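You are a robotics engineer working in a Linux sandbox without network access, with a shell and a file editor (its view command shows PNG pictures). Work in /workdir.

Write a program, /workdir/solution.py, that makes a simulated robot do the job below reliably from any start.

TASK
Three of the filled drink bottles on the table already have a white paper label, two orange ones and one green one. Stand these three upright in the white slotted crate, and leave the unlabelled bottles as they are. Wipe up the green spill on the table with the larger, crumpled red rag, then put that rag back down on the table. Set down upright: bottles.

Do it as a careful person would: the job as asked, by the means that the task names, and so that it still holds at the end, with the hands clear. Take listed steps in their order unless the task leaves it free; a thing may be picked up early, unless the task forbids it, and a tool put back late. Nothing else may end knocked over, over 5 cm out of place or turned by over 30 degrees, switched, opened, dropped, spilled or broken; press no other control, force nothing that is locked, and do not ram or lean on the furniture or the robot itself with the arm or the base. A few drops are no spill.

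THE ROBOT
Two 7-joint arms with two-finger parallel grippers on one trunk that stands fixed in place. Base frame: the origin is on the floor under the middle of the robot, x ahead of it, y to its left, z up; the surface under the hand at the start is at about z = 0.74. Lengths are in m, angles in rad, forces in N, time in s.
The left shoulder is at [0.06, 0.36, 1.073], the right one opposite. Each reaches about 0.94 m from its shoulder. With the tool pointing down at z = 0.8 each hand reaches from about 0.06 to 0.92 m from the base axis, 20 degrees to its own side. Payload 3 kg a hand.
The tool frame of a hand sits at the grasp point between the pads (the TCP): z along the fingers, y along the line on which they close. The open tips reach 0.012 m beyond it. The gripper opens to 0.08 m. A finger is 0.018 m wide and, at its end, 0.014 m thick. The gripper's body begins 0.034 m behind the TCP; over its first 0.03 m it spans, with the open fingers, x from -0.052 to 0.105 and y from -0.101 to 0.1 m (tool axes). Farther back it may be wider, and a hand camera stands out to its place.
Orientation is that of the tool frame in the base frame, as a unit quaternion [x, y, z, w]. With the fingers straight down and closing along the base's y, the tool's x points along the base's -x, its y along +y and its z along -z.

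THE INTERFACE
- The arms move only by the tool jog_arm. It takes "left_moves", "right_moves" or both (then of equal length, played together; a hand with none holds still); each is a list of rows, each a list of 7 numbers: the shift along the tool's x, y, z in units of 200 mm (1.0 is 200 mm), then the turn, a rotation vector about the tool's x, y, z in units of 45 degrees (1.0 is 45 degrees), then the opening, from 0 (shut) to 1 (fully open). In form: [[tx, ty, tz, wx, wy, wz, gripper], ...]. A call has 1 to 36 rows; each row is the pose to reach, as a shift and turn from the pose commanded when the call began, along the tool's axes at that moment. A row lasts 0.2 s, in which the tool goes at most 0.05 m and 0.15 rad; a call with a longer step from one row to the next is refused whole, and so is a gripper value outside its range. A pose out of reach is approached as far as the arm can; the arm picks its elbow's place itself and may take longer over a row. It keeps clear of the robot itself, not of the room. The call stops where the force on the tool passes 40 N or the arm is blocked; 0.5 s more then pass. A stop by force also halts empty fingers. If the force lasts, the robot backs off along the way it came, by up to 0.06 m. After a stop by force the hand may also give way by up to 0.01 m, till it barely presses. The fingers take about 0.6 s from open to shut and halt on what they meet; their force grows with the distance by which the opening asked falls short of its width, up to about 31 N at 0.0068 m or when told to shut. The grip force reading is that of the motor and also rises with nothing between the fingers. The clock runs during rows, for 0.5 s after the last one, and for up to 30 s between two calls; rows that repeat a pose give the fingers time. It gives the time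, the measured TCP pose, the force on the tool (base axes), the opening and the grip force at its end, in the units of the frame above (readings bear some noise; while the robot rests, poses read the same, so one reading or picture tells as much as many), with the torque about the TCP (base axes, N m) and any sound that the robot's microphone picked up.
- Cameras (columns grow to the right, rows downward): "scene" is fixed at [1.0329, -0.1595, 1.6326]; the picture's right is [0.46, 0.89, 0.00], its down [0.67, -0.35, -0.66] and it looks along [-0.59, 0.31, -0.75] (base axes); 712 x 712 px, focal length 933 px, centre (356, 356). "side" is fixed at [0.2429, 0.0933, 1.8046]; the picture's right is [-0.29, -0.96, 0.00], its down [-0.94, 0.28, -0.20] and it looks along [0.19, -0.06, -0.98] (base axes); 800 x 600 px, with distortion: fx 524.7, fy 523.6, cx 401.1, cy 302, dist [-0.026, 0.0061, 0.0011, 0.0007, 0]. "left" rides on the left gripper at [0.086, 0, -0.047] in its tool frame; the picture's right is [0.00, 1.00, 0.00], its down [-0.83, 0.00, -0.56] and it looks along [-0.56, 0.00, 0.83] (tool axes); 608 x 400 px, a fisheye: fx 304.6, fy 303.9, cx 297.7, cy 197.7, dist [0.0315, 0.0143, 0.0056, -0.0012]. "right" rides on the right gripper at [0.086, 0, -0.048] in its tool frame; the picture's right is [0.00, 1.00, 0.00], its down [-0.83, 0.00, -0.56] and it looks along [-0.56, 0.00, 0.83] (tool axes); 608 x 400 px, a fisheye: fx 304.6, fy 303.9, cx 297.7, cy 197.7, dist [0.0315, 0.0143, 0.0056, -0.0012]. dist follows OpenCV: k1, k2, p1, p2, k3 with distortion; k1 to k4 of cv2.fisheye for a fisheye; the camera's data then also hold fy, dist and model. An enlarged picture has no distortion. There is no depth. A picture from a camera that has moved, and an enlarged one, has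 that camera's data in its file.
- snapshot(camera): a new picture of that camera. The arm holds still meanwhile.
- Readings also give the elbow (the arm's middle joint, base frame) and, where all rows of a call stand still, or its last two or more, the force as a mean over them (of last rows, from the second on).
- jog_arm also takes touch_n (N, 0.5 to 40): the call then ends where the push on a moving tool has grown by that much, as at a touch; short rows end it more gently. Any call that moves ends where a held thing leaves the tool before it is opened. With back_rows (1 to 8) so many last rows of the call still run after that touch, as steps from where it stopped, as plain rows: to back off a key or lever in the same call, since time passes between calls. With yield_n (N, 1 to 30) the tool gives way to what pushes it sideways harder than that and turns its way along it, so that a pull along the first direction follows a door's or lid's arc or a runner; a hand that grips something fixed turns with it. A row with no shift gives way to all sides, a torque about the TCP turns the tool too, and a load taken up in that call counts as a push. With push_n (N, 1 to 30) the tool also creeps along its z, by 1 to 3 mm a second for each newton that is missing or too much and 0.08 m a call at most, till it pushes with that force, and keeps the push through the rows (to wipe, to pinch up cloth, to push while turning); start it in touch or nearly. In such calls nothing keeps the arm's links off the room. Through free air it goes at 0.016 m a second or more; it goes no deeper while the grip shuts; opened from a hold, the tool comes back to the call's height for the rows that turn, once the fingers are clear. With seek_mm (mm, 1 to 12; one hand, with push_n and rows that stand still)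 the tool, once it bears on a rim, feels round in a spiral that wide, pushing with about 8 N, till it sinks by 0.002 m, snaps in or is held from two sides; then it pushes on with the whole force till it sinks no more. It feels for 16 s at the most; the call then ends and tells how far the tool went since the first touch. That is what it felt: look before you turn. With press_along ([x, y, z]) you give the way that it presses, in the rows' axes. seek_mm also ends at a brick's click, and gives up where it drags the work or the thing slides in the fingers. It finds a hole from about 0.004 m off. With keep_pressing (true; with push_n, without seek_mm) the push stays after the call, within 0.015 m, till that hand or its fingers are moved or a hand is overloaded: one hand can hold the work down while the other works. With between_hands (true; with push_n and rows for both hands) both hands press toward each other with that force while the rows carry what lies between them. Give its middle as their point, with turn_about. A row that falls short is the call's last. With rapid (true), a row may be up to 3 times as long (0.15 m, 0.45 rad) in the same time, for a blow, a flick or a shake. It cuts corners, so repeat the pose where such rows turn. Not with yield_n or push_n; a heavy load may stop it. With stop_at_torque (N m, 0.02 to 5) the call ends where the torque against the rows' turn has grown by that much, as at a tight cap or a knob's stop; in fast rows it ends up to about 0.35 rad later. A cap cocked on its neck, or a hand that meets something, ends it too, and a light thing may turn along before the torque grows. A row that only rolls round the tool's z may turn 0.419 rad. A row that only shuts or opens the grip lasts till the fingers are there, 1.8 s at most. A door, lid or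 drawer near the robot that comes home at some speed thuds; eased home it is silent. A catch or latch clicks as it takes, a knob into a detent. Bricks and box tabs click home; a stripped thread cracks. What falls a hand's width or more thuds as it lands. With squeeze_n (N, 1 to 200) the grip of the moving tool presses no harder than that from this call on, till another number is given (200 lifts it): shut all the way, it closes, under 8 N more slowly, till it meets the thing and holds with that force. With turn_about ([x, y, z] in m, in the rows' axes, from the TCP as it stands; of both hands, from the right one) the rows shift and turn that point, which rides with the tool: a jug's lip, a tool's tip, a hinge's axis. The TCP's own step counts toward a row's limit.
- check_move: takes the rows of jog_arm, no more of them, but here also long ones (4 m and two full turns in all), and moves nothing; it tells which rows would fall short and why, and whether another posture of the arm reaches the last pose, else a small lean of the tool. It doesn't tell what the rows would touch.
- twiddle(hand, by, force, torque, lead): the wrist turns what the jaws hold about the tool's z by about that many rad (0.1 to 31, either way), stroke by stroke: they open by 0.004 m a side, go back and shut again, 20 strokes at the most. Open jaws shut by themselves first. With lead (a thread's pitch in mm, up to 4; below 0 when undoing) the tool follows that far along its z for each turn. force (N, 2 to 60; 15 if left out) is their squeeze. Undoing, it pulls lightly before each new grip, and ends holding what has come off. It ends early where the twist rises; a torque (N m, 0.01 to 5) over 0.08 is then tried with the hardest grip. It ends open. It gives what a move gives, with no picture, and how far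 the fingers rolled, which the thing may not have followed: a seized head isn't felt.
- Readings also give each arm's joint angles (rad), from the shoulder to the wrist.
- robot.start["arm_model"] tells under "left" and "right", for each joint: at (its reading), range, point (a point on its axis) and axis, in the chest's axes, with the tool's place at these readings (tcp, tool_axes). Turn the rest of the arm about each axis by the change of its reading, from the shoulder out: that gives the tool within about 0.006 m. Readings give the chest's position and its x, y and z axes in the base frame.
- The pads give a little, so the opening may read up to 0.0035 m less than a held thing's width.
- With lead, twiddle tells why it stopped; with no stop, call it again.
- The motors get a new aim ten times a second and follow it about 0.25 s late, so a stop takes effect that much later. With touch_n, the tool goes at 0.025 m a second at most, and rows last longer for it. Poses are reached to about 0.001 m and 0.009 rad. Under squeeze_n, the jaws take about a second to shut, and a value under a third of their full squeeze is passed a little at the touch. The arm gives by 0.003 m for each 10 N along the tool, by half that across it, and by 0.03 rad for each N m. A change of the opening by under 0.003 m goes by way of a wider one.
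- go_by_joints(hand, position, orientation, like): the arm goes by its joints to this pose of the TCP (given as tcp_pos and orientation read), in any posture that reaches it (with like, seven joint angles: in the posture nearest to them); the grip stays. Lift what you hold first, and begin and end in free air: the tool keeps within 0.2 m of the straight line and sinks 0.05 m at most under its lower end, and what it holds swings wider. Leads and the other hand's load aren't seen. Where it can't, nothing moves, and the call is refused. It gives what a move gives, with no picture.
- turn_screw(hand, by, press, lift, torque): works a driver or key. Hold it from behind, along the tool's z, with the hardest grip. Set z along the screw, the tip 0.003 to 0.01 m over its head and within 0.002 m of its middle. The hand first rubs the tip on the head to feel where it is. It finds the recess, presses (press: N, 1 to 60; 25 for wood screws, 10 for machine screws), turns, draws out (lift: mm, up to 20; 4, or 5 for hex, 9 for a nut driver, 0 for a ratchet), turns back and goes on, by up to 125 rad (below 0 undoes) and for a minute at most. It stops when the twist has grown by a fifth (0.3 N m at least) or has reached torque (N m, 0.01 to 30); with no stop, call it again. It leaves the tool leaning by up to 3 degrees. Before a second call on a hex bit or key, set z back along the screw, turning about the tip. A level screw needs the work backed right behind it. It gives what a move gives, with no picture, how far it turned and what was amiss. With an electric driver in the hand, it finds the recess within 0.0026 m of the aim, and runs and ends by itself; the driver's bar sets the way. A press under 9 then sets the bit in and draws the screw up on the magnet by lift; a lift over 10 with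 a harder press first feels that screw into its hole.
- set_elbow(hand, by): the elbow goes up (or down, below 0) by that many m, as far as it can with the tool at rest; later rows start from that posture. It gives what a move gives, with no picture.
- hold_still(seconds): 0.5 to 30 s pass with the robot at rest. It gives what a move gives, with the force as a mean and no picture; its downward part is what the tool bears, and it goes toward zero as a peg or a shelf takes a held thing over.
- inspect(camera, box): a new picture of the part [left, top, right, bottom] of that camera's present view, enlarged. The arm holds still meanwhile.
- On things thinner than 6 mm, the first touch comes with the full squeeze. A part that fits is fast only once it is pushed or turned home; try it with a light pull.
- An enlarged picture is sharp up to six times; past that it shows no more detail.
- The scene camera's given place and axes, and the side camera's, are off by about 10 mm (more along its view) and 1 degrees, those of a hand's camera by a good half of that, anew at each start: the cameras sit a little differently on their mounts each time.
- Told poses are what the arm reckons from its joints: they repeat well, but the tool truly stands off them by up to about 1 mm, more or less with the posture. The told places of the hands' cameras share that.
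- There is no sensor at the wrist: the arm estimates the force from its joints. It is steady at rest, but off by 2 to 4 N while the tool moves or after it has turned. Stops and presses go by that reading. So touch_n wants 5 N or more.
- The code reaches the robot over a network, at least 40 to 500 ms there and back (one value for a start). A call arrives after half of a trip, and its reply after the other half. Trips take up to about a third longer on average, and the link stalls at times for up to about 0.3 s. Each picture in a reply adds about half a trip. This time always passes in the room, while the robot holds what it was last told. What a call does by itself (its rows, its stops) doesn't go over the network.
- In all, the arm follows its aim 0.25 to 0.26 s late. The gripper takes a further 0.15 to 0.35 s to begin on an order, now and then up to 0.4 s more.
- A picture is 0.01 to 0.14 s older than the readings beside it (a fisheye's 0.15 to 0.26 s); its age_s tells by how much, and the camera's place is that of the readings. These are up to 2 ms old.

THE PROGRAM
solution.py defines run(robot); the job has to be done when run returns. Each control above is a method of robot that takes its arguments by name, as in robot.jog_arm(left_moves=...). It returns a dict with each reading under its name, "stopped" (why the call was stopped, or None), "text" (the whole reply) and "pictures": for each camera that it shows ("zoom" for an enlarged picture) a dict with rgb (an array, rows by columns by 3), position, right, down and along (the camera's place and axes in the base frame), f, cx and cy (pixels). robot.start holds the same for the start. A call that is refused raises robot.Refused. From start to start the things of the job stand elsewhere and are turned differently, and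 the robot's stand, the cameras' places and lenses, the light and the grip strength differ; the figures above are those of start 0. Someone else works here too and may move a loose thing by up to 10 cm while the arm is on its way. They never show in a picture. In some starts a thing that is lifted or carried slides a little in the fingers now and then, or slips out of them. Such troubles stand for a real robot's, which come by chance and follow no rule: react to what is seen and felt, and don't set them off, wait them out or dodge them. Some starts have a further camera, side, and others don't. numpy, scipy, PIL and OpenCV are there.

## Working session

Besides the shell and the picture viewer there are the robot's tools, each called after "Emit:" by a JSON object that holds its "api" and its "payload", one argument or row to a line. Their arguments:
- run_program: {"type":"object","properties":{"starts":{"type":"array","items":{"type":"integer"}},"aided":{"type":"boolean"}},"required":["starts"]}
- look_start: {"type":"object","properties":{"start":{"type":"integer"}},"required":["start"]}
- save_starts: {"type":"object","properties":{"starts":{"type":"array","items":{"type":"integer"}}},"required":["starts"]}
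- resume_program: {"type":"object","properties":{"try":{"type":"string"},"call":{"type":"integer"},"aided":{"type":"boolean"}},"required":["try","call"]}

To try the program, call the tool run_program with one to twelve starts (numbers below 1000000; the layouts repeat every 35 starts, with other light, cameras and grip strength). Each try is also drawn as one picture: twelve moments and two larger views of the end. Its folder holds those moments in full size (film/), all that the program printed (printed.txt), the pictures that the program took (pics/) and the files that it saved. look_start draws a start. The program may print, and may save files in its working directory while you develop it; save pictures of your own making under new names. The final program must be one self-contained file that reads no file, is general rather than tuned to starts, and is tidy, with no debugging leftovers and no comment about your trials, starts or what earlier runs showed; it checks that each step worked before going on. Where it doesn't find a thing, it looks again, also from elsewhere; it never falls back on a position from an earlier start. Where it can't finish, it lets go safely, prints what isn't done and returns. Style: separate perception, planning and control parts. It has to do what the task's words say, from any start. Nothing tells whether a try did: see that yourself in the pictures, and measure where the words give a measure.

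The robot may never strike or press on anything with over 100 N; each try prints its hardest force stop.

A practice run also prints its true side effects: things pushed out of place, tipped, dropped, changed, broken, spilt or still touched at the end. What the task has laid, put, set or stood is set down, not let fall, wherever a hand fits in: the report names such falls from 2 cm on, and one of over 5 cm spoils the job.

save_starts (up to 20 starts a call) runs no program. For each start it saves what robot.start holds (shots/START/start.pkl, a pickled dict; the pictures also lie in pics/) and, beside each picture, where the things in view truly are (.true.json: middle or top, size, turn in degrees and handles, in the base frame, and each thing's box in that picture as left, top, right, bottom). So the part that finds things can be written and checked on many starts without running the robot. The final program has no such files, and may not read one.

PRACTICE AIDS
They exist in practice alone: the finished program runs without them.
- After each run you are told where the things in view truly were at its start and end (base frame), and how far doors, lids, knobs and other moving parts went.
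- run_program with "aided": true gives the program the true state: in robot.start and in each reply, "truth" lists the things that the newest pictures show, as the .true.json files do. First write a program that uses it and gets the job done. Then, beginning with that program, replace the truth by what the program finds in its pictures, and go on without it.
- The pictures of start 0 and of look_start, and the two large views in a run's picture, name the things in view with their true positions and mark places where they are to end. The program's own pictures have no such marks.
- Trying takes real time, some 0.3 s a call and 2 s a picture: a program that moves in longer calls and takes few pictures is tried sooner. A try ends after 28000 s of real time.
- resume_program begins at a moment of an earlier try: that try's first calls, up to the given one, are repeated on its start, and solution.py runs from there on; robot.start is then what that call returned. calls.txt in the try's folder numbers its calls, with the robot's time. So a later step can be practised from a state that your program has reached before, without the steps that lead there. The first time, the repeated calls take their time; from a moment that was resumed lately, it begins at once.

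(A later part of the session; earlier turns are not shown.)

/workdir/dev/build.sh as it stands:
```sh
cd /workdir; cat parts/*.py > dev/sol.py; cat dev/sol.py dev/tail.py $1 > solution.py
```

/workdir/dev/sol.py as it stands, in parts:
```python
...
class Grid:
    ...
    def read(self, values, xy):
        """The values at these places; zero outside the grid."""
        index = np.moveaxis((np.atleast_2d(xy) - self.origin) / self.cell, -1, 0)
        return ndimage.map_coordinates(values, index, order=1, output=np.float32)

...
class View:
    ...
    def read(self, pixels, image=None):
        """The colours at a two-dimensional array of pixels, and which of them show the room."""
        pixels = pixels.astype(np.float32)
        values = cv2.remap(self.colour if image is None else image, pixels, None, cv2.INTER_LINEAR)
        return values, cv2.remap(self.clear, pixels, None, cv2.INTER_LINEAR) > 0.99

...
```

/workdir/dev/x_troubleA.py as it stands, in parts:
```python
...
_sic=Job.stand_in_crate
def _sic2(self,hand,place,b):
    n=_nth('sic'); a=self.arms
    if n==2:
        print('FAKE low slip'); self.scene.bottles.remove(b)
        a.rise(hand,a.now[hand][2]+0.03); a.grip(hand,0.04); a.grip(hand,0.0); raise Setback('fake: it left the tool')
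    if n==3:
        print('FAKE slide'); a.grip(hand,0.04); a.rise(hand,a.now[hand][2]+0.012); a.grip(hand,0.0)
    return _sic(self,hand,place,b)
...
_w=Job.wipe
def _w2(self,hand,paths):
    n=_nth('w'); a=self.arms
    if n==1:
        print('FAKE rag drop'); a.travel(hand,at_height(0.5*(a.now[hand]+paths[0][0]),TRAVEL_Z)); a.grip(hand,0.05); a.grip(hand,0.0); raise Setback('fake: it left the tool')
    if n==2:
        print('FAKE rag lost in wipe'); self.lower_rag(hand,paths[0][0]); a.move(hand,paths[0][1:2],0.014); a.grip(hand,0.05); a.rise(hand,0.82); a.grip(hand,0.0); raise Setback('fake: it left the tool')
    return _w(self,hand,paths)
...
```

```bash
cd /workdir; cat parts/f_plan.py
```

```text
# ======================================================================================
# PLANNING
# ======================================================================================

# Heights of the TCP (m).
HOVER_Z = TABLE_Z + BOTTLE_HEIGHT + 0.068
CARRY_Z = TABLE_Z + BOTTLE_HEIGHT + GRIP_HEIGHT + 0.03
TRAVEL_Z = TABLE_Z + BOTTLE_HEIGHT + 0.10
RAG_CARRY_Z = TABLE_Z + 0.17
PINCH_Z = TABLE_Z + TIP_LENGTH + 0.001
WIPE_Z = TABLE_Z + TIP_LENGTH + 0.004

WIPE_LANE, WIPE_OVERRUN = 0.04, 0.02
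CAP_OPENING = 2 * CAP_RADIUS + 0.022
GRIP_PITCHES = deg([0, 10, 20, 30, 40, -12])

# Poses of the left hand from which the cameras see the table; the right hand mirrors them.
SURVEY = [pose((0.38, 0.22), 1.22, 0, deg(22)),
          pose((0.55, 0.26), 1.18, 0, deg(20)),
          pose((0.70, 0.18), 1.22, 0, deg(7))]
WIDE_SURVEY = SURVEY + [pose((0.68, 0.36), 1.15, deg(-25), deg(15)),
                        pose((0.52, 0.15), 1.30, 0, deg(25)),
                        pose((0.40, 0.38), 1.20, deg(-25), deg(20))]
PARK = pose((0.42, 0.42), 1.15)


def mirrored(tool, hand):
    return tool * [1, SIDE[hand], 1, SIDE[hand], 1]


def box_points(*spans):
    """Points on the faces of a box, at most 12 mm apart."""
    ticks = [np.linspace(a, b, int(np.ceil(abs(b - a) / 0.012)) + 1) for a, b in spans]
    points = np.array(list(itertools.product(*ticks)))
    return points[np.isclose(points[..., None], spans).any((1, 2))]


def finger_points(opening):
    inner = opening / 2
    finger = np.concatenate([
        box_points((-0.009, 0.009), (inner, inner + 0.015), (-0.006, TIP_LENGTH)),
        box_points((-0.011, 0.011), (inner + 0.01, inner + 0.027), (-0.034, -0.015))])
    return np.concatenate([finger, finger * [1, -1, 1]])


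# The hand's outline in the tool frame: gripper, camera and wrist, then with the fingers.
HAND_BODY = np.concatenate([
    box_points((-0.025, 0.025), (-0.102, 0.102), (-0.070, -0.034)),
    box_points((-0.035, 0.035), (-0.104, 0.104), (-0.105, -0.070)),
    box_points((-0.053, -0.025), (-0.024, 0.024), (-0.085, -0.034)),
    box_points((0.066, 0.112), (-0.020, 0.020), (-0.085, -0.034)),
    box_points((0.035, 0.066), (-0.010, 0.010), (-0.105, -0.065)),
    box_points((-0.050, 0.050), (-0.050, 0.050), (-0.280, -0.105))[::3]])
HAND_ROUND_CAP = np.concatenate([finger_points(CAP_OPENING), HAND_BODY])
HAND_WIDE_OPEN = np.concatenate([finger_points(FULL_OPENING), HAND_BODY])


def placed(points, tool):
    """Points of the tool frame in the base frame."""
    return points @ tool_axes(tool).T + tool[:3]


def clearance(shape, tool, bottles, crate):
    """The least distance of a shape at this pose from the bottles and the crate, 0.05 at most."""
    points = placed(shape, tool)
    points = points[points[:, 2] < TABLE_Z + BOTTLE_HEIGHT + 0.05]

    def distance(beside, above):
        apart = np.hypot(np.maximum(beside, 0), np.maximum(above, 0))
        return np.min(apart + np.minimum(np.maximum(beside, above), 0), initial=0.05)

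    height = points[:, 2] - TABLE_Z
    least = distance(np.abs(crate.outside(points[:, :2], height) + RIM_WIDTH / 2) - RIM_WIDTH / 2,
                     height - CRATE_HEIGHT)
    near = [b.xy for b in bottles if length(b.xy - tool[:2]) < 0.3]
    if near:
        radial = cdist(points[:, :2], near).min(1)
        least = min(least, distance(radial - BOTTLE_RADIUS, height - SHOULDER_HEIGHT - 0.005),
                    distance(radial - CAP_RADIUS, height - BOTTLE_HEIGHT - 0.005))
    return least


def stretch(hand, tool):
    """The distance from the shoulder to the wrist."""
    along = tool_axes(tool)[:, 2]
    offset = tool[:3] - WRIST_BEHIND_TCP * along - SHOULDER[hand]
    return np.hypot(offset @ along, length(np.cross(offset, along)) - WRIST_OFFSET)


def reach_cost(hand, *tools):
    """Zero for easy poses, growing where the arm is stretched or folded, infinite beyond."""
    stretches = [stretch(hand, tool) for tool in tools]
    if max(stretches) > 0.708 or min(stretches) < 0.228:
        return np.inf
    return ramp(max(stretches), 0.66, 0.71) ** 2 + ramp(min(stretches), 0.28, 0.23) ** 2


def crossing(hand, tool):
    """How far a hand reaches over to the other one's side."""
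    return -SIDE[hand] * tool[1]


def clearance_cost(room):
    return np.inf if room < 0.003 else 4 * ramp(room, 0.016, 0.003) ** 2


def wrist_yaws(hand, xy, step=15):
    """The yaws that the last joint allows at this place."""
    return bearing(xy - SHOULDER[hand][:2]) + SIDE[hand] * deg(np.arange(90, -196, -step))


def matching_yaws(hand, xy, yaw):
    """The yaws that the last joint allows here and that equal this one but for half turns."""
    limits = wrist_yaws(hand, xy)
    return [y for y in yaw + np.pi * np.arange(-3, 4) if limits.min() <= y <= limits.max()]


def by_cost(options):
    """Those (cost, item) pairs that are possible at all, the cheapest first."""
    return sorted((option for option in options if np.isfinite(option[0])), key=lambda o: o[0])


def cheapest(options):
    return [item for _, item in by_cost(options)]


def route(start, goal, z=TRAVEL_Z):
    """Waypoints that go straight up, across no lower than z, and straight down."""
    return [at_height(start, max(start[2], z)), at_height(goal, max(goal[2], z)), goal]


def camera_poses(hand, camera, bottle, farthest_x):
    """Poses over the table that put a hand's camera at this place with the bottle in view."""
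    rays = lifted(bottle.xy, TABLE_Z + np.array([0.04, BOTTLE_HEIGHT])) - camera
    rays /= length(rays)[:, None]
    for pitch, yaw in itertools.product(deg([0, 20, 40]), wrist_yaws(hand, camera[:2], 30)):
        tool = pose(camera, camera[2], yaw, pitch)
        tool[:3] -= tool_axes(tool) @ CAMERA_PLACE
        right, down, ahead = CAMERA_AXES @ (rays @ tool_axes(tool)).T
        in_picture = ((np.abs(right) < 0.68) & (np.abs(down + 0.16) < 0.3) & (ahead > 0)).all()
        clear_of_robot = min(tool[0], camera[0] + 0.07) > 0.25 and crossing(hand, tool) < 0.2
        if in_picture and clear_of_robot and placed(HAND_BODY, tool)[:, 0].max() < farthest_x:
            yield tool


def plan_label_views(scene, bottle, now):
    """Ways (hand, pose) to look at the sides of a bottle that may still bear a label."""
    unseen = bottle.room_for_label()
    farthest_x = max([b.xy[0] for b in scene.bottles] + [scene.crate.xy[0] + CRATE_RIM[1]]) + 0.03
    options = []
    for azimuth, elevation in itertools.product(deg(np.arange(0, 360, 15)), deg([38, 48, 58])):
        camera = lifted(bottle.xy + 0.26 / np.tan(elevation) * heading(azimuth), TRAVEL_Z + 0.06)
        in_sight = sectors_in_sight(camera, bottle.xy, scene.others(bottle), scene.crate)
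        overlap = ndimage.convolve1d(in_sight * 1.0, np.ones(LABEL_SECTORS), mode="wrap")
        gain = (ramp(overlap, 1, SECTORS_TO_TELL + 3) * unseen).sum() / max(unseen.sum(), 1)
        if gain < 0.1 or any(length(view.position - camera) < 0.06 for view in scene.views):
            continue
        for hand in HANDS:
            for tool in camera_poses(hand, camera, bottle, farthest_x):
                way = tool - now[hand]
                cost = (0.06 * abs(way[3]) + 0.3 * length(way[:3]) + 0.3 * reach_cost(hand, tool)
                        + ramp(crossing(hand, tool), 0.1, 0.3))
                options.append((cost - gain, (hand, tool)))
    return cheapest(options)


def cap_grips(hand, xy, floor, pitch, yaw_before, bottles, crate):
    """(cost, pose) for each way to hold the cap of a bottle that stands at this place."""
    for yaw in wrist_yaws(hand, xy):
        tool = pose(xy, floor + GRIP_HEIGHT, yaw, pitch)
        cost = reach_cost(hand, tool, at_height(tool, CARRY_Z)) + 0.15 * abs(yaw - yaw_before)
        if np.isfinite(cost):
            yield cost + clearance_cost(clearance(HAND_ROUND_CAP, tool, bottles, crate)), tool


def crate_places(hand, held, bottles, crate):
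    """(cost, pose) for ways to stand a bottle, held in this pose, on the crate's floor."""
    standing = [b.xy for b in bottles] or [[np.inf, np.inf]]
    spots = []
    for share in itertools.product(np.linspace(-1, 1, 7), np.linspace(-1, 1, 5)):
        spot = crate.xy + (share * (CRATE_FLOOR - [0.06, 0.055])) @ crate.axes
        room = cdist([spot], standing).min()
        passing = cdist(np.linspace(held[:2], spot, 25), standing).min()
        if room > 2 * BOTTLE_RADIUS + 0.02:
            cost = ramp(room, 0.10, 0.06) + ramp(passing, 0.07, 0.02) + length(spot - held[:2])
            far = ramp(length(spot - SHOULDER[hand][:2]), 0.74, 0.95)
            spots.append((cost + far, (cost, spot)))
    for cost, spot in cheapest(spots)[:5]:
        for more, tool in cap_grips(hand, spot, CRATE_FLOOR_Z, held[4], held[3], bottles, crate):
            yield cost + more, tool


def transfers(hand, cost, grip, bottles, crate):
    """(cost, (hand, grip pose, set-down pose)) for the best ways to go on from this grip."""
    for more, place in by_cost(crate_places(hand, grip, bottles, crate))[:2]:
        across = sum(ramp(crossing(hand, tool), 0.0, 0.5) for tool in (grip, place))
        yield cost + more + across + abs(grip[4]), (hand, grip, place)


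def plan_transfers(scene, bottle):
    """Ways (hand, grip pose, set-down pose) to take a bottle by its cap into the crate."""
    others, options = scene.others(bottle), []
    for hand, pitch in itertools.product(HANDS, GRIP_PITCHES):
        grips = cap_grips(hand, bottle.xy, bottle.floor, pitch, 0.0, others, scene.crate)
        for cost, grip in by_cost(grips)[:1]:
            options += transfers(hand, cost, grip, others, scene.crate)
    return cheapest(options)


def plan_fallen_transfers(scene, fallen):
    """Ways (hand, grip pose, set-down pose) to take a fallen bottle by its cap into the crate."""
    bottles, crate, options = scene.bottles, scene.crate, []
    for hand, pitch in itertools.product(HANDS, GRIP_PITCHES):
        for yaw in matching_yaws(hand, fallen.xy, fallen.yaw):
            leans_over_bottle = pitch * np.cos(yaw - fallen.yaw) < 0
            grip = pose(fallen.xy, fallen.floor + BOTTLE_RADIUS, yaw, pitch)
            way_up = np.linspace(grip, at_height(grip, CARRY_Z), 12)
            room = min(clearance(HAND_ROUND_CAP, tool, bottles, crate) for tool in way_up)
            cost = reach_cost(hand, *way_up) + clearance_cost(room) + 0.15 * abs(yaw)
            if np.isfinite(cost) and not leans_over_bottle:
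                options += transfers(hand, cost, grip, bottles, crate)
    return cheapest(options)


def plan_set_downs(scene, hand, held):
    """Ways (hand, pose) to stand the bottle that a hand already holds in the crate."""
    places = cheapest(crate_places(hand, held, scene.bottles, scene.crate))
    return [(hand, place) for place in places]


def rag_grips(scene, hand, rag):
    """(cost, pose) for each way to pinch the rag, best across its middle."""
    for along, across, skew, pitch in itertools.product(
            np.arange(-0.06, 0.061, 0.015), (0.0, -0.02, 0.02), deg([0, -20, 20, -45, 45, 90]),
            deg([0, 12])):
        xy = rag.xy + [along, across] @ heading(rag.yaw + deg([0, 90]))
        if length(rag.cells - xy).min() > 0.004:
            continue
        for yaw in matching_yaws(hand, xy, rag.yaw + skew):
            tool = pose(xy, PINCH_Z, yaw, pitch)
            cost = (reach_cost(hand, tool, at_height(tool, TRAVEL_Z)) + 0.1 * abs(yaw)
                    + 15 * abs(along) + 30 * abs(across) + abs(skew) + 5 * pitch)
            if np.isfinite(cost):
                room = clearance(HAND_WIDE_OPEN, tool, scene.bottles, scene.crate)
                yield cost + clearance_cost(0.5 * room), tool


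def plan_rag_grips(scene, free, rag, spill):
    """Ways (hand, pose) to take the rag with a hand that can also wipe, the nearer hand first."""
    for hand in sorted(HANDS, key=lambda hand: length(spill.xy - SHOULDER[hand][:2])):
        grips = cheapest(rag_grips(scene, hand, rag))[:6]
        if grips and plan_wipes(scene, free, hand, grips[0], rag, spill):
            yield from ((hand, grip) for grip in grips)


def rag_outline(rag, grip):
    """Points that cover the rag, in the frame of the tool that holds it."""
    cells = rag.cells[::max(1, len(rag.cells) // 150)]
    return (lifted(cells, grip[2]) - grip[:3]) @ tool_axes(grip)


def strokes(cells):
    """The corners of a zigzag over these cells; its strokes run along the second axis."""
    low, high = cells.min(0), cells.max(0)
    lanes = np.linspace(low[0], high[0], max(3, int(np.ceil((high[0] - low[0]) / WIPE_LANE)) + 1))
    ends = low[1] - WIPE_OVERRUN, high[1] + WIPE_OVERRUN
    return np.array([(lane, end) for i, lane in enumerate(lanes) for end in ends[::(-1) ** i]])


def plan_wipes(scene, free, hand, grip, rag, stain):
    """Ways (hand, path) to sweep the rag both ways over a stain and keep it off other things."""
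    outline, options = rag_outline(rag, grip), []
    for yaw in wrist_yaws(hand, stain.xy):
        axes = heading(yaw + deg([0, 90]))
        cells = (stain.cells - stain.xy) @ axes.T
        corners = np.concatenate([strokes(cells), -strokes(-cells[:, ::-1])[:, ::-1]])
        path = [pose(stain.xy + corner @ axes, WIPE_Z, yaw, grip[4]) for corner in corners]
        swept = np.concatenate([placed(outline, tool) for tool in path])
        room = min(clearance(HAND_BODY, tool, scene.bottles, scene.crate) for tool in path)
        cost = (reach_cost(hand, *path) + clearance_cost(0.5 * room) + 0.15 * abs(yaw - grip[3])
                + 10 * ramp(free.room(swept[:, :2]), 0.03, 0.0).mean())
        options.append((cost, (hand, path)))
    return cheapest(options)


def plan_close_views(hand, xy):
    """Ways (hand, pose) to have this place of the table in the open part of a camera's view."""
    options = []
    yaws = deg([0, -30, 30, -60, 60])
    for yaw, aside, up in itertools.product(yaws, (0.0, 0.1, 0.2), (0.03, 0.12)):
        place = xy + [0.0, SIDE[hand] * aside] + 0.06 * heading(yaw)
        tool = pose(place, TRAVEL_Z + up, yaw, deg(20))
        cost = (reach_cost(hand, tool) + 0.2 * abs(yaw) + aside + up
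                + ramp(crossing(hand, tool), 0.0, 0.3) + ramp(tool[0], 0.35, 0.2))
        options.append((cost, (hand, tool)))
    return cheapest(options)


def plan_rag_places(scene, free, hand, grip, rag, home, spill):
    """Ways (hand, pose) to lay the rag on bare table, near its home and off the wiped place."""
    outline, options = rag_outline(rag, grip), []
    spots = Grid.around(home, 0.3, 0.025).xy.reshape(-1, 2)
    for xy in spots[free.room(spots) > 0.05]:
        for yaw in wrist_yaws(hand, xy, 30):
            tool = pose(xy, WIPE_Z, yaw, grip[4])
            covered = placed(outline, tool)[:, :2]
            cost = (2 * length(xy - home) + 0.15 * abs(yaw - grip[3])
                    + 2 * ramp(free.room(covered).min(), 0.045, 0.0)
                    + 2 * ramp(length(covered - spill.xy).min(), 0.08, 0.0))
            options.append((cost + reach_cost(hand, tool, at_height(tool, TRAVEL_Z)), tool))
    return ((hand, tool) for tool in cheapest(options)
            if clearance(HAND_WIDE_OPEN, tool, scene.bottles, scene.crate) > 0.025)
```

```bash
cd /workdir; cat parts/g_control.py
```

```text
# ======================================================================================
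# CONTROL
# ======================================================================================

ROW_SHIFT, ROW_TURN, ROWS_PER_CALL = 0.04, 0.125, 22
LONGEST_SHIFT, LONGEST_TURN, MOST_ROWS = 0.049, 0.148, 36
TOUCH_N, FIRM_GRIP_N, SWIVEL_GRIP_N = 6.0, 200.0, 5.0
MOST_ROUNDS, MOST_REPEATS = 16, 4
MOST_BOTTLES_EXAMINED, MOST_LOOKS_AT_BOTTLE, MOST_WIPES = 8, 5, 3
STEPS = ("stand the labelled bottles in the crate", "wipe up the spill",
         "put the rag back on the table")


class Setback(Exception):
    """A step did not work out; the robot has to look again before it goes on."""


class Arms:
    """Moves the hands to poses, works the grippers and takes calibrated pictures."""

    def __init__(self, robot):
        self.robot = robot
        self.readings = {}
        self.now = {hand: np.zeros(5) for hand in HANDS}
        self.asked_opening = dict.fromkeys(HANDS, FULL_OPENING)
        self.mounts = {}
        self._note(robot.start)

    def _note(self, reply):
        """Take over the readings of a reply; gives the reason if its call was stopped."""
        self.readings.update(reply)
        for hand in HANDS:
            axes, last_yaw = self._axes(hand), self.now[hand][3]
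            yaw = last_yaw + wrap(np.arctan2(-axes[0, 1], axes[1, 1]) - last_yaw)
            self.now[hand] = np.array([*self.readings[hand + "_tcp_pos"], yaw,
                                       np.arctan2(axes[2, 0], -axes[2, 2])])
        return reply["stopped"]

    def _axes(self, hand):
        return Rotation.from_quat(self.readings[hand + "_orientation"]).as_matrix()

    def opening(self, hand):
        return self.readings[hand + "_opening"]

    def _steps(self, hand, waypoints, shift=ROW_SHIFT, turn=ROW_TURN):
        """Poses along the waypoints that lie no farther apart than this."""
        steps, last = [], self.now[hand]
        for goal in waypoints:
            size = max(length((goal - last)[:3]) / shift, length((goal - last)[3:]) / turn)
            steps.extend(np.linspace(last, goal, int(np.ceil(size)) + 1)[1:])
            last = goal
        return steps or [last]

    def _rows(self, hand, steps):
        """The steps as rows of jog_arm; a turn may go on past half a circle."""
        axes, rows, turn = self._axes(hand), [], np.zeros(3)
        for step in steps:
            short = Rotation.from_matrix(axes.T @ tool_axes(step)).as_rotvec()
            long = short * (1 - 2 * np.pi / max(length(short), 1e-9))
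            turn = short if length(short - turn) <= length(long - turn) else long
            shift = axes.T @ (step - self.now[hand])[:3]
            rows.append([*(shift / 0.2).tolist(), *(turn / deg(45)).tolist(),
                         self.asked_opening[hand] / FULL_OPENING])
        return rows

    def _jog(self, steps, **options):
        """Play the steps of one hand or both; gives the reason if they were stopped."""
        count = max(map(len, steps.values()))
        steps = {hand: s + s[-1:] * (count - len(s)) for hand, s in steps.items()}
        for first in range(0, count, ROWS_PER_CALL):
            if any(len(self._steps(hand, [s[first]], LONGEST_SHIFT, LONGEST_TURN)) > 1
                   for hand, s in steps.items()):
                raise Setback("an arm could not follow its path")
            rows = {hand + "_moves": self._rows(hand, s[first:first + ROWS_PER_CALL])
                    for hand, s in steps.items()}
            stopped = self._note(self.robot.jog_arm(**rows, **options))
            if stopped:
                return stopped
        return None

    def can_follow(self, hand, waypoints):
        """Whether the arm can reach every pose on the way; nothing moves."""
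        steps = self._steps(hand, waypoints, shift=0.2, turn=0.6)[:MOST_ROWS]
        try:
            reply = self.robot.check_move(**{hand + "_moves": self._rows(hand, steps)})
        except self.robot.Refused:
            return False
        return "fall short" not in reply["text"]

    def move_both(self, waypoints, shift=ROW_SHIFT):
        """Move through free air, and make sure that the hands have arrived."""
        for _ in range(3):
            steps = {hand: self._steps(hand, w, shift) for hand, w in waypoints.items()}
            stopped = self._jog(steps)
            if stopped:
                raise Setback(f"a move was cut short ({stopped})")
            misses = {hand: w[-1] - self.now[hand] for hand, w in waypoints.items()}
            waypoints = {hand: waypoints[hand][-1:] for hand, miss in misses.items()
                         if length(miss[:3]) > 0.005 or length(miss[3:]) > 0.04}
            if not waypoints:
                return
        raise Setback("a hand did not get where it was sent")

    def move(self, hand, waypoints, shift=ROW_SHIFT):
        self.move_both({hand: waypoints}, shift)

    def travel(self, hand, goal, z=TRAVEL_Z):
        self.move(hand, route(self.now[hand], goal, z))

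    def rise(self, hand, z, shift=ROW_SHIFT):
        if self.now[hand][2] < z - 0.005:
            self.move(hand, [at_height(self.now[hand], z)], shift)

    def park(self, hand):
        if length(self.now[hand] - mirrored(PARK, hand)) > 0.05:
            self.travel(hand, mirrored(PARK, hand))

    def feel_towards(self, hand, goal, expected_z=-np.inf, shift=0.005):
        """Move slowly until something is touched or the goal is reached.

        The force reading drifts, so a touch above the expected height counts only if it repeats.
        """
        last_touch = np.full(3, np.inf)
        for _ in range(8):
            touched = self._jog({hand: self._steps(hand, [goal], shift)}, touch_n=TOUCH_N)
            here = self.now[hand][:3]
            if not touched or here[2] < expected_z + 0.003 or length(here - last_touch) < 0.004:
                return
            last_touch = here

    def grip(self, hand, opening, force=FIRM_GRIP_N):
        """Open or shut the fingers; gives the opening that they reach."""
        self.asked_opening[hand] = opening
        rows = {hand + "_moves": [[0.0] * 6 + [opening / FULL_OPENING]]}
        self._note(self.robot.jog_arm(**rows, squeeze_n=force))
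        return self.opening(hand)

    def shoot(self, hand):
        picture = self.robot.snapshot(camera=hand)["pictures"][hand]
        return Shot(picture, self.now[hand][:3], self._axes(hand), self.opening(hand))

    def look(self, hand):
        return View(self.shoot(hand), self.mounts[hand])

    def look_around(self, stations, laden=None):
        """Views of both cameras from each station; the first round also calibrates them.

        The round begins at its nearer end, and a hand that is not in its own half goes there
        first. A laden hand keeps its pitch.
        """
        def goal(hand, station):
            pitch = self.now[hand][4] if hand == laden else station[4]
            return np.append(mirrored(station, hand)[:4], pitch)

        if self.now["left"][0] + self.now["right"][0] > stations[0][0] + stations[-1][0]:
            stations = stations[::-1]
        for hand in sorted(HANDS, key=lambda hand: SIDE[hand] * self.now[hand][1]):
            if SIDE[hand] * self.now[hand][1] < 0.1 or abs(self.now[hand][3]) > deg(45):
                self.travel(hand, goal(hand, stations[0]))
        shots = {hand: [] for hand in HANDS}
        for station in stations:
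            self.move_both({hand: route(self.now[hand], goal(hand, station)) for hand in HANDS})
            for hand in HANDS:
                shots[hand].append(self.shoot(hand))
        self.mounts = self.mounts or {hand: calibrate_mount(shots[hand]) for hand in HANDS}
        return [View(shot, self.mounts[hand]) for hand in HANDS for shot in shots[hand]]


def other(hand):
    return HANDS[1 - HANDS.index(hand)]


class Job:
    """The steps of the task, each checked, and tried again from a fresh look where it fails."""

    def __init__(self, robot):
        self.arms = Arms(robot)
        self.scene = Scene()
        self.troubles = (Setback, robot.Refused)
        self.open_steps = list(STEPS)
        self.held = None        # the hand that holds something, and the pose for putting it back
        self.last_way = None    # the middle of the way of the bottle that was last taken
        self.rag_home = None    # where the rag lay when it was first taken
        self.spill = None
        self.has_wiped = False

    def do(self):
        stations, setbacks = SURVEY, []
        for _ in range(MOST_ROUNDS):
            try:
                self.survey(stations)
                if not self.next_step():
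                    return
                stations = SURVEY
            except self.troubles as trouble:
                print(f"Setback: {trouble}.")
                setbacks.append(str(trouble))
                if setbacks.count(str(trouble)) > MOST_REPEATS:
                    return
                stations = SURVEY if len(setbacks) % 2 else WIDE_SURVEY
                self.let_go()

    def survey(self, stations):
        for hand in HANDS:
            if self.arms.opening(hand) < FULL_OPENING - 0.003:
                self.arms.rise(hand, HOVER_Z)
                self.arms.grip(hand, FULL_OPENING)
        self.scene.update(self.arms.look_around(stations))
        if self.scene.crate is None:
            raise Setback("the crate is not to be seen")

    def next_step(self):
        """Do the first thing that the last survey shows to be undone; False if there is none."""
        scene = self.scene
        rag = find_large_rag(scene.views, scene.bottles, scene.crate)
        stain = self.stain(scene.views)
        clean = self.has_wiped and stain is None
        rag_down = clean and rag is not None and scene.lies_on_table(rag)
        done = scene.all_in_crate(), clean, rag_down
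        self.open_steps = [step for step, is_done in zip(STEPS, done) if not is_done]
        if not scene.all_in_crate():
            self.crate_bottles()
        elif not rag_down:
            if rag is None or self.spill is None:
                raise Setback("the large rag or the spill is not to be seen")
            self.use_rag(rag, None if clean else stain or self.spill)
        return bool(self.open_steps)

    def choose(self, options, path_of, what):
        """The first option (hand, poses...) whose path the arm can follow, the other arm parked."""
        for option in itertools.islice(options, 12):
            self.arms.park(other(option[0]))
            if self.arms.can_follow(option[0], path_of(*option)):
                return option
        raise Setback(f"found no way to {what}")

    def way_to(self, hand, tool):
        return route(self.arms.now[hand], tool)

    def way_along(self, hand, path):
        return self.way_to(hand, path[0]) + path[1:]

    def way_to_crate(self, hand, grip, place):
        return self.way_to(hand, grip) + route(grip, place, CARRY_Z)

    def let_go(self):
        """Set down whatever is held where it was taken, and lift the hands clear."""
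        arms = self.arms
        try:
            if self.held is not None:
                (hand, grip), self.held = self.held, None
                if arms.grip(hand, 0.0) > 0.001:
                    if length((arms.now[hand] - grip)[:2]) > 0.01:
                        arms.travel(hand, at_height(grip, CARRY_Z), CARRY_Z)
                    arms.feel_towards(hand, at_height(grip, grip[2] - 0.004), grip[2])
            for hand in HANDS:
                if arms.asked_opening[hand] == 0.0:
                    arms.grip(hand, min(arms.opening(hand) + 0.025, FULL_OPENING))
                arms.rise(hand, TRAVEL_Z, shift=0.02)
        except self.troubles as trouble:
            print(f"While letting go: {trouble}.")

    # The bottles

    def crate_bottles(self):
        scene = self.scene
        if self.last_way is not None and scene.missing_colours():
            fallen = find_fallen_bottle(scene.views, scene.bottles, scene.crate, self.last_way)
            if fallen is not None:
                self.crate_fallen_bottle(fallen)
                return
        self.find_labels()
        if not scene.waiting():
            scene.infer_hidden_label()
        if not scene.waiting():
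            raise Setback("no further bottle with a label is to be seen")
        while scene.waiting():
            self.crate_bottle(scene.waiting()[0])

    def find_labels(self):
        """Look round the likeliest bottles until all the labels have been seen."""
        examined = []
        while len(examined) < MOST_BOTTLES_EXAMINED:
            suspects = [b for b in self.scene.suspects() if b not in examined]
            if not suspects:
                return
            examined.append(suspects[0])
            self.examine(suspects[0])

    def examine(self, bottle):
        for _ in range(MOST_LOOKS_AT_BOTTLE):
            options = plan_label_views(self.scene, bottle, self.arms.now)
            if not options:
                return
            hand, tool = self.choose(options, self.way_to, "look at a bottle")
            self.arms.travel(hand, tool)
            self.scene.add_view(self.arms.look(hand))
            if bottle.labelled:
                return

    def crate_bottle(self, bottle):
        arms, scene = self.arms, self.scene
        hand, grip, place = self.choose(plan_transfers(scene, bottle), self.way_to_crate,
                                        "take a bottle to the crate")
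        self.last_way = (grip + place)[:2] / 2
        self.hover_over_cap(hand, grip)
        xy = fit_cap(arms.look(hand), bottle.xy, bottle.floor)
        if xy is None or length(xy - bottle.xy) > 0.015:
            raise Setback("the bottle is not where it was")
        bottle.xy = grip[:2] = xy
        arms.move(hand, [at_height(grip, grip[2] + 0.04)], shift=0.02)
        self.close_on_cap(hand, grip, FIRM_GRIP_N)
        self.held = hand, grip
        scene.bottles.remove(bottle)
        bottle.xy, bottle.floor = self.stand_in_crate(hand, place), CRATE_FLOOR_Z
        scene.bottles.append(bottle)

    def crate_fallen_bottle(self, fallen):
        """Lift it by the cap, so lightly that it swivels in the fingers until it hangs upright."""
        hand, grip, place = self.choose(plan_fallen_transfers(self.scene, fallen),
                                        self.way_to_crate, "pick up a fallen bottle")
        self.hover_over_cap(hand, grip)
        self.close_on_cap(hand, grip, SWIVEL_GRIP_N)
        self.held = hand, at_height(grip, fallen.floor + GRIP_HEIGHT)
        self.arms.rise(hand, fallen.floor + BOTTLE_HEIGHT + 0.003, shift=0.01)
        self.arms.grip(hand, 0.0)
        self.stand_in_crate(hand, place)

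    def hover_over_cap(self, hand, grip):
        self.arms.asked_opening[hand] = CAP_OPENING
        self.arms.travel(hand, at_height(grip, HOVER_Z))

    def close_on_cap(self, hand, grip, force):
        self.arms.feel_towards(hand, grip, grip[2])
        if self.arms.now[hand][2] > grip[2] + 0.004:
            raise Setback("the hand met something on its way down to the cap")
        if not fits_cap(self.arms.grip(hand, 0.0, force)):
            raise Setback("the fingers did not close on the cap")

    def expect_cap(self, hand):
        if self.arms.opening(hand) < CAP_RADIUS:
            raise Setback("the bottle slipped out of the fingers")

    def stand_in_crate(self, hand, place):
        """Carry the held bottle over and set it down; gives the place where it stands."""
        arms, scene = self.arms, self.scene
        arms.travel(hand, at_height(place, CARRY_Z), CARRY_Z)
        self.expect_cap(hand)
        if scene.crate_seems_moved(arms.look(hand)):
            scene.update(arms.look_around(SURVEY[:2], laden=hand))
            _, place = self.choose(plan_set_downs(scene, hand, arms.now[hand]), self.way_to,
                                   "reach into the crate")
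            arms.travel(hand, at_height(place, CARRY_Z), CARRY_Z)
        arms.feel_towards(hand, at_height(place, place[2] - 0.012), place[2])
        self.expect_cap(hand)
        if arms.now[hand][2] > place[2] + 0.025:
            raise Setback("the bottle met something above the crate's floor")
        arms.grip(hand, CAP_OPENING)
        self.held = None
        arms.rise(hand, TRAVEL_Z, shift=0.025)
        if fit_cap(arms.look(hand), place[:2], CRATE_FLOOR_Z) is None:
            raise Setback("the bottle does not stand where it was set down")
        return place[:2]

    # The rag and the spill

    def stain(self, views):
        """What these views show of the spill; once the rag is in use, faint remains count too."""
        bottles, crate = self.scene.bottles, self.scene.crate
        if self.rag_home is not None:
            return find_remains(views, bottles, crate, self.spill)
        self.spill = find_spill(views, bottles, crate) or self.spill
        return self.spill

    def use_rag(self, rag, stain):
        """Take the rag, wipe until no stain is seen, and lay the rag down."""
        scene = self.scene
        free = FreeTable(scene.views, scene.bottles, scene.crate, [rag, self.spill])
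        hand, grip = self.choose(plan_rag_grips(scene, free, rag, self.spill), self.way_to,
                                 "take the rag")
        self.pick_up_rag(hand, grip, rag)
        for _ in range(MOST_WIPES):
            if stain is None:
                break
            wipes = plan_wipes(scene, free, hand, grip, rag, stain)
            self.wipe(*self.choose(wipes, self.way_along, "wipe the spill"))
            stain = self.stain([self.look_closely(other(hand), self.spill.xy)])
        places = plan_rag_places(scene, free, hand, grip, rag, self.rag_home, self.spill)
        self.lay_rag_down(*self.choose(places, self.way_to, "lay the rag down"))

    def pick_up_rag(self, hand, grip, rag):
        self.arms.travel(hand, at_height(grip, RAG_CARRY_Z))
        if not shows_rag(self.arms.look(hand), rag):
            raise Setback("the rag is not where it was")
        self.ease_down(hand, grip)
        if self.rag_home is None:
            self.rag_home = rag.xy
        self.held = hand, grip
        self.arms.grip(hand, 0.0)
        self.arms.rise(hand, RAG_CARRY_Z, shift=0.025)
        self.expect_rag(hand)

    def wipe(self, hand, path):
        self.lower_rag(hand, path[0])
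        z = self.arms.now[hand][2]
        self.arms.move(hand, [at_height(tool, z) for tool in path[1:]], shift=0.014)
        self.has_wiped = True
        self.arms.rise(hand, RAG_CARRY_Z, shift=0.03)
        self.expect_rag(hand)

    def look_closely(self, hand, xy):
        _, tool = self.choose(plan_close_views(hand, xy), self.way_to, "look at the wiped place")
        self.arms.travel(hand, tool)
        return self.arms.look(hand)

    def lay_rag_down(self, hand, place):
        self.lower_rag(hand, place)
        self.arms.grip(hand, FULL_OPENING)
        self.held = None
        self.arms.rise(hand, TRAVEL_Z, shift=0.025)

    def lower_rag(self, hand, tool):
        self.arms.travel(hand, at_height(tool, RAG_CARRY_Z))
        self.expect_rag(hand)
        self.ease_down(hand, tool)

    def ease_down(self, hand, tool):
        """Lower the hand to the table, the last part slowly and only till it bears on the cloth."""
        self.arms.move(hand, [at_height(tool, tool[2] + 0.025)], shift=0.025)
        self.arms.feel_towards(hand, tool, tool[2] + 0.004, shift=0.002)
        if self.arms.now[hand][2] > tool[2] + 0.02:
            raise Setback("the hand met something on its way down to the table")

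    def expect_rag(self, hand):
        if not holds_rag(self.arms.look(hand), self.arms.now[hand]):
            raise Setback("the rag is not in the fingers")


def run(robot):
    job = Job(robot)
    try:
        job.do()
    finally:
        job.let_go()
        print(f"Not done: {'; '.join(job.open_steps)}." if job.open_steps else "The job is done.")
```

```bash
cd /workdir; cat dev/x_troubleA.py; echo ------; cat dev/x_troubleC.py; echo -----; cat dev/sum.sh; echo ----; cat dev/sp.py; echo ----; cat dev/ed.py; echo ---; cat dev/f.sh; echo ---; cat dev/mont.py; python -m pyflakes dev/sol.py 2>&1 | head
```

```text
# ---------------- dev: faked troubles
_N={}
def _nth(k):
    _N[k]=_N.get(k,0)+1; return _N[k]
_cb=Job.crate_bottle
def _cb2(self,b):
    n=_nth('cb')
    if n==1: print('FAKE bottle moved'); b.xy=b.xy+[-0.05,0.0]
    if n==2: print('FAKE crate moved'); self.scene.crate=Crate(self.scene.crate.xy+[-0.04,0.07],self.scene.crate.yaw)
    return _cb(self,b)
Job.crate_bottle=_cb2
_sic=Job.stand_in_crate
def _sic2(self,hand,place,b):
    n=_nth('sic'); a=self.arms
    if n==2:
        print('FAKE low slip'); self.scene.bottles.remove(b)
        a.rise(hand,a.now[hand][2]+0.03); a.grip(hand,0.04); a.grip(hand,0.0); raise Setback('fake: it left the tool')
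    if n==3:
        print('FAKE slide'); a.grip(hand,0.04); a.rise(hand,a.now[hand][2]+0.012); a.grip(hand,0.0)
    return _sic(self,hand,place,b)
Job.stand_in_crate=_sic2
_ur=Job.use_rag
def _ur2(self,rag,stain):
    if _nth('ur')==1: print('FAKE rag moved'); rag=Patch(rag.cells+[-0.05,0.03],rag.area,rag.folds)
    return _ur(self,rag,stain)
Job.use_rag=_ur2
_w=Job.wipe
def _w2(self,hand,paths):
    n=_nth('w'); a=self.arms
    if n==1:
        print('FAKE rag drop'); a.travel(hand,at_height(0.5*(a.now[hand]+paths[0][0]),TRAVEL_Z)); a.grip(hand,0.05); a.grip(hand,0.0); raise Setback('fake: it left the tool')
    if n==2:
        print('FAKE rag lost in wipe'); self.lower_rag(hand,paths[0][0]); a.move(hand,paths[0][1:2],0.014); a.grip(hand,0.05); a.rise(hand,0.82); a.grip(hand,0.0); raise Setback('fake: it left the tool')
    return _w(self,hand,paths)
Job.wipe=_w2
------

# ---------------- dev: faked toppling
_N={}
def _nth(k):
    _N[k]=_N.get(k,0)+1; return _N[k]
def _topple(self,hand,xy,want):
    a=self.arms; sc=self.scene
    def room(t):
        P=xy+np.linspace(0.03,0.2,8)[:,None]*heading(t)
        return min(cdist(P,[b.xy for b in sc.bottles if length(b.xy-xy)>0.02]).min()-0.03,np.abs(sc.crate.outside(P[2:])).min(),P[:,0].min()-(sc.crate.xy[0]-0.53),0.08)+0.01*np.cos(t-want)
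    t=max(deg(np.arange(0,360,10)),key=room); print('FAKE topple towards',np.degrees(t))
    a.grip(hand,CAP_OPENING); self.held=None; a.rise(hand,TRAVEL_Z); a.park('right'); hand='left'; a.grip(hand,0.001)
    yaw=wrap(2*t)/2; p0=pose(xy-0.035*heading(t),0.897,yaw); p1=pose(xy+0.035*heading(t),0.897,yaw)
    a.travel(hand,p0); a.move(hand,[p1,at_height(p1,TRAVEL_Z)],0.012)
    raise Setback('fake: toppled')
_cb=Job.crate_bottle
def _cb2(self,b):
    n=_nth('cb'); rng=np.random.default_rng(int(b.xy[0]*1e5))
    if n>1: self.last_way=b.xy; _topple(self,'left',b.xy,rng.uniform(0,3.5))
    _cb(self,b)
    if self.scene.crate.xy[0]<0.84: _topple(self,'left',b.xy,bearing(self.scene.crate.xy-b.xy))
Job.crate_bottle=_cb2
_rb=Job.crate_fallen_bottle
def _rb2(self,f): print('RAISE',f); _rb(self,f)
Job.crate_fallen_bottle=_rb2
_sic=Job.stand_in_crate
def _sic2(self,hand,place): print('PLACE',place.round(3)); return _sic(self,hand,place)
Job.stand_in_crate=_sic2
def _stop(self,*a): raise KeyboardInterrupt
Job.use_rag=_stop
_run0=_run
def _run(robot):
    try: _run0(robot)
    except KeyboardInterrupt: pass
-----
for d in runs/$1_*; do echo "== $d $(grep -c 'snap.*look_around' $d/printed.txt) survey pics, $(grep -c 'snap.*examine' $d/printed.txt) examine, $(grep -c 'snap.*look_closely' $d/printed.txt) close"; grep -v '^#' $d/printed.txt | sed 's/  */ /g' | cut -c1-170 | uniq -c | grep -v '^ *[0-9]* *$'; done
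----
from ud import *
def one(d):
    s,L=loadrun(d); C,B=truth(s); xy=C.xy+[0.347-0.766,-0.16-0.222]; g=Grid.around(xy,0.08,0.0012); ims=[]
    A=[l for l in L if l[0]=='look_around']; K=[l for l in L if l[0]=='look_closely'] or A
    for part in (A[:6],K[:1],K[-1:],A[-6:]):
        l=min(part,key=lambda l:length(l[2].tcp[:2]-xy)); v=View(l[2],l[3])
        ims.append(np.clip(v.sample(lifted(g.xy,TABLE_Z))[0]*190,0,255).astype(np.uint8)[...,::-1])
    return s,np.vstack(ims)
if __name__=='__main__':
    R=pmap(one,dirs(sys.argv[1])); cv2.imwrite('out/m1.png',mont([r[1] for r in R],12,None,[r[0] for r in R]))
----
def sub(f,a,b,n=1):
    s=open('parts/'+f).read(); assert s.count(a)>=1,(f,a); assert n!=1 or s.count(a)==1,(f,a,s.count(a)); open('parts/'+f,'w').write(s.replace(a,b))
def between(f,a,b,new):
    s=open('parts/'+f).read(); assert s.count(a)==1,(f,a,s.count(a)); i=s.index(a); j=s.index(b,i+1) if b else len(s); open('parts/'+f,'w').write(s[:i]+new+s[j:])
---
sed 's/  */ /g; s/, /,/g; s/stopped in row/SR/; s/the force on the tool//; s/np.float64//g; s/changed by as much.*/touch/; s/every row is in reach/ok/' | cut -c1-${1:-190}
---
import cv2, numpy as np, sys
def mont(ims, cols, w=None, labels=None):
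    out=[]
    for i,im in enumerate(ims):
        if w: im=cv2.resize(im,(w,int(im.shape[0]*w/im.shape[1])),interpolation=cv2.INTER_AREA if w<im.shape[1] else cv2.INTER_CUBIC)
        im=im.copy()
        if labels: cv2.putText(im,str(labels[i]),(4,16),0,0.55,(0,0,0),3); cv2.putText(im,str(labels[i]),(4,16),0,0.55,(0,255,255),1)
        out.append(im)
    H=max(i.shape[0] for i in out); W=max(i.shape[1] for i in out)
    rows=(len(out)+cols-1)//cols
    M=np.zeros((rows*H,cols*W,3),np.uint8)
    for i,im in enumerate(out):
        M[i//cols*H:i//cols*H+im.shape[0], i%cols*W:i%cols*W+im.shape[1]]=im
    return M
if __name__=='__main__':
    o,cols,w=sys.argv[1],int(sys.argv[2]),int(sys.argv[3])
    fs=sys.argv[4:]
    cv2.imwrite(o,mont([cv2.imread(f) for f in fs],cols,w,[f[-28:] for f in fs]))
python3.13: No module named pyflakes
```

```bash
cd /workdir; python - <<'E'
s=open('dev/x_troubleA.py').read()
s=s.replace("def _sic2(self,hand,place,b):","def _sic2(self,hand,place):").replace("print('FAKE low slip'); self.scene.bottles.remove(b)","print('FAKE low slip')").replace("return _sic(self,hand,place,b)","return _sic(self,hand,place)")
s=s.replace("def _w2(self,hand,paths):","def _w2(self,hand,path):\n    paths=[path]").replace("return _w(self,hand,paths)","return _w(self,hand,path)")
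open('dev/x_troubleA.py','w').write(s)
E
sh dev/build.sh dev/x_troubleA.py; python -c "import solution"; python - <<'E'
import ast,re
src=open('/workdir/dev/sol.py').read(); t=ast.parse(src)
names=set()
for n in ast.walk(t):
    if isinstance(n,(ast.FunctionDef,ast.ClassDef)): names.add(n.name)
for n in t.body:
    if isinstance(n,ast.Assign):
        for x in ast.walk(n.targets[0]):
            if isinstance(x,ast.Name): names.add(x.id)
print('unused:',[n for n in names if len(re.findall(r'\b'+n+r'\b',src))<2])
E
```

```text
unused: []
```

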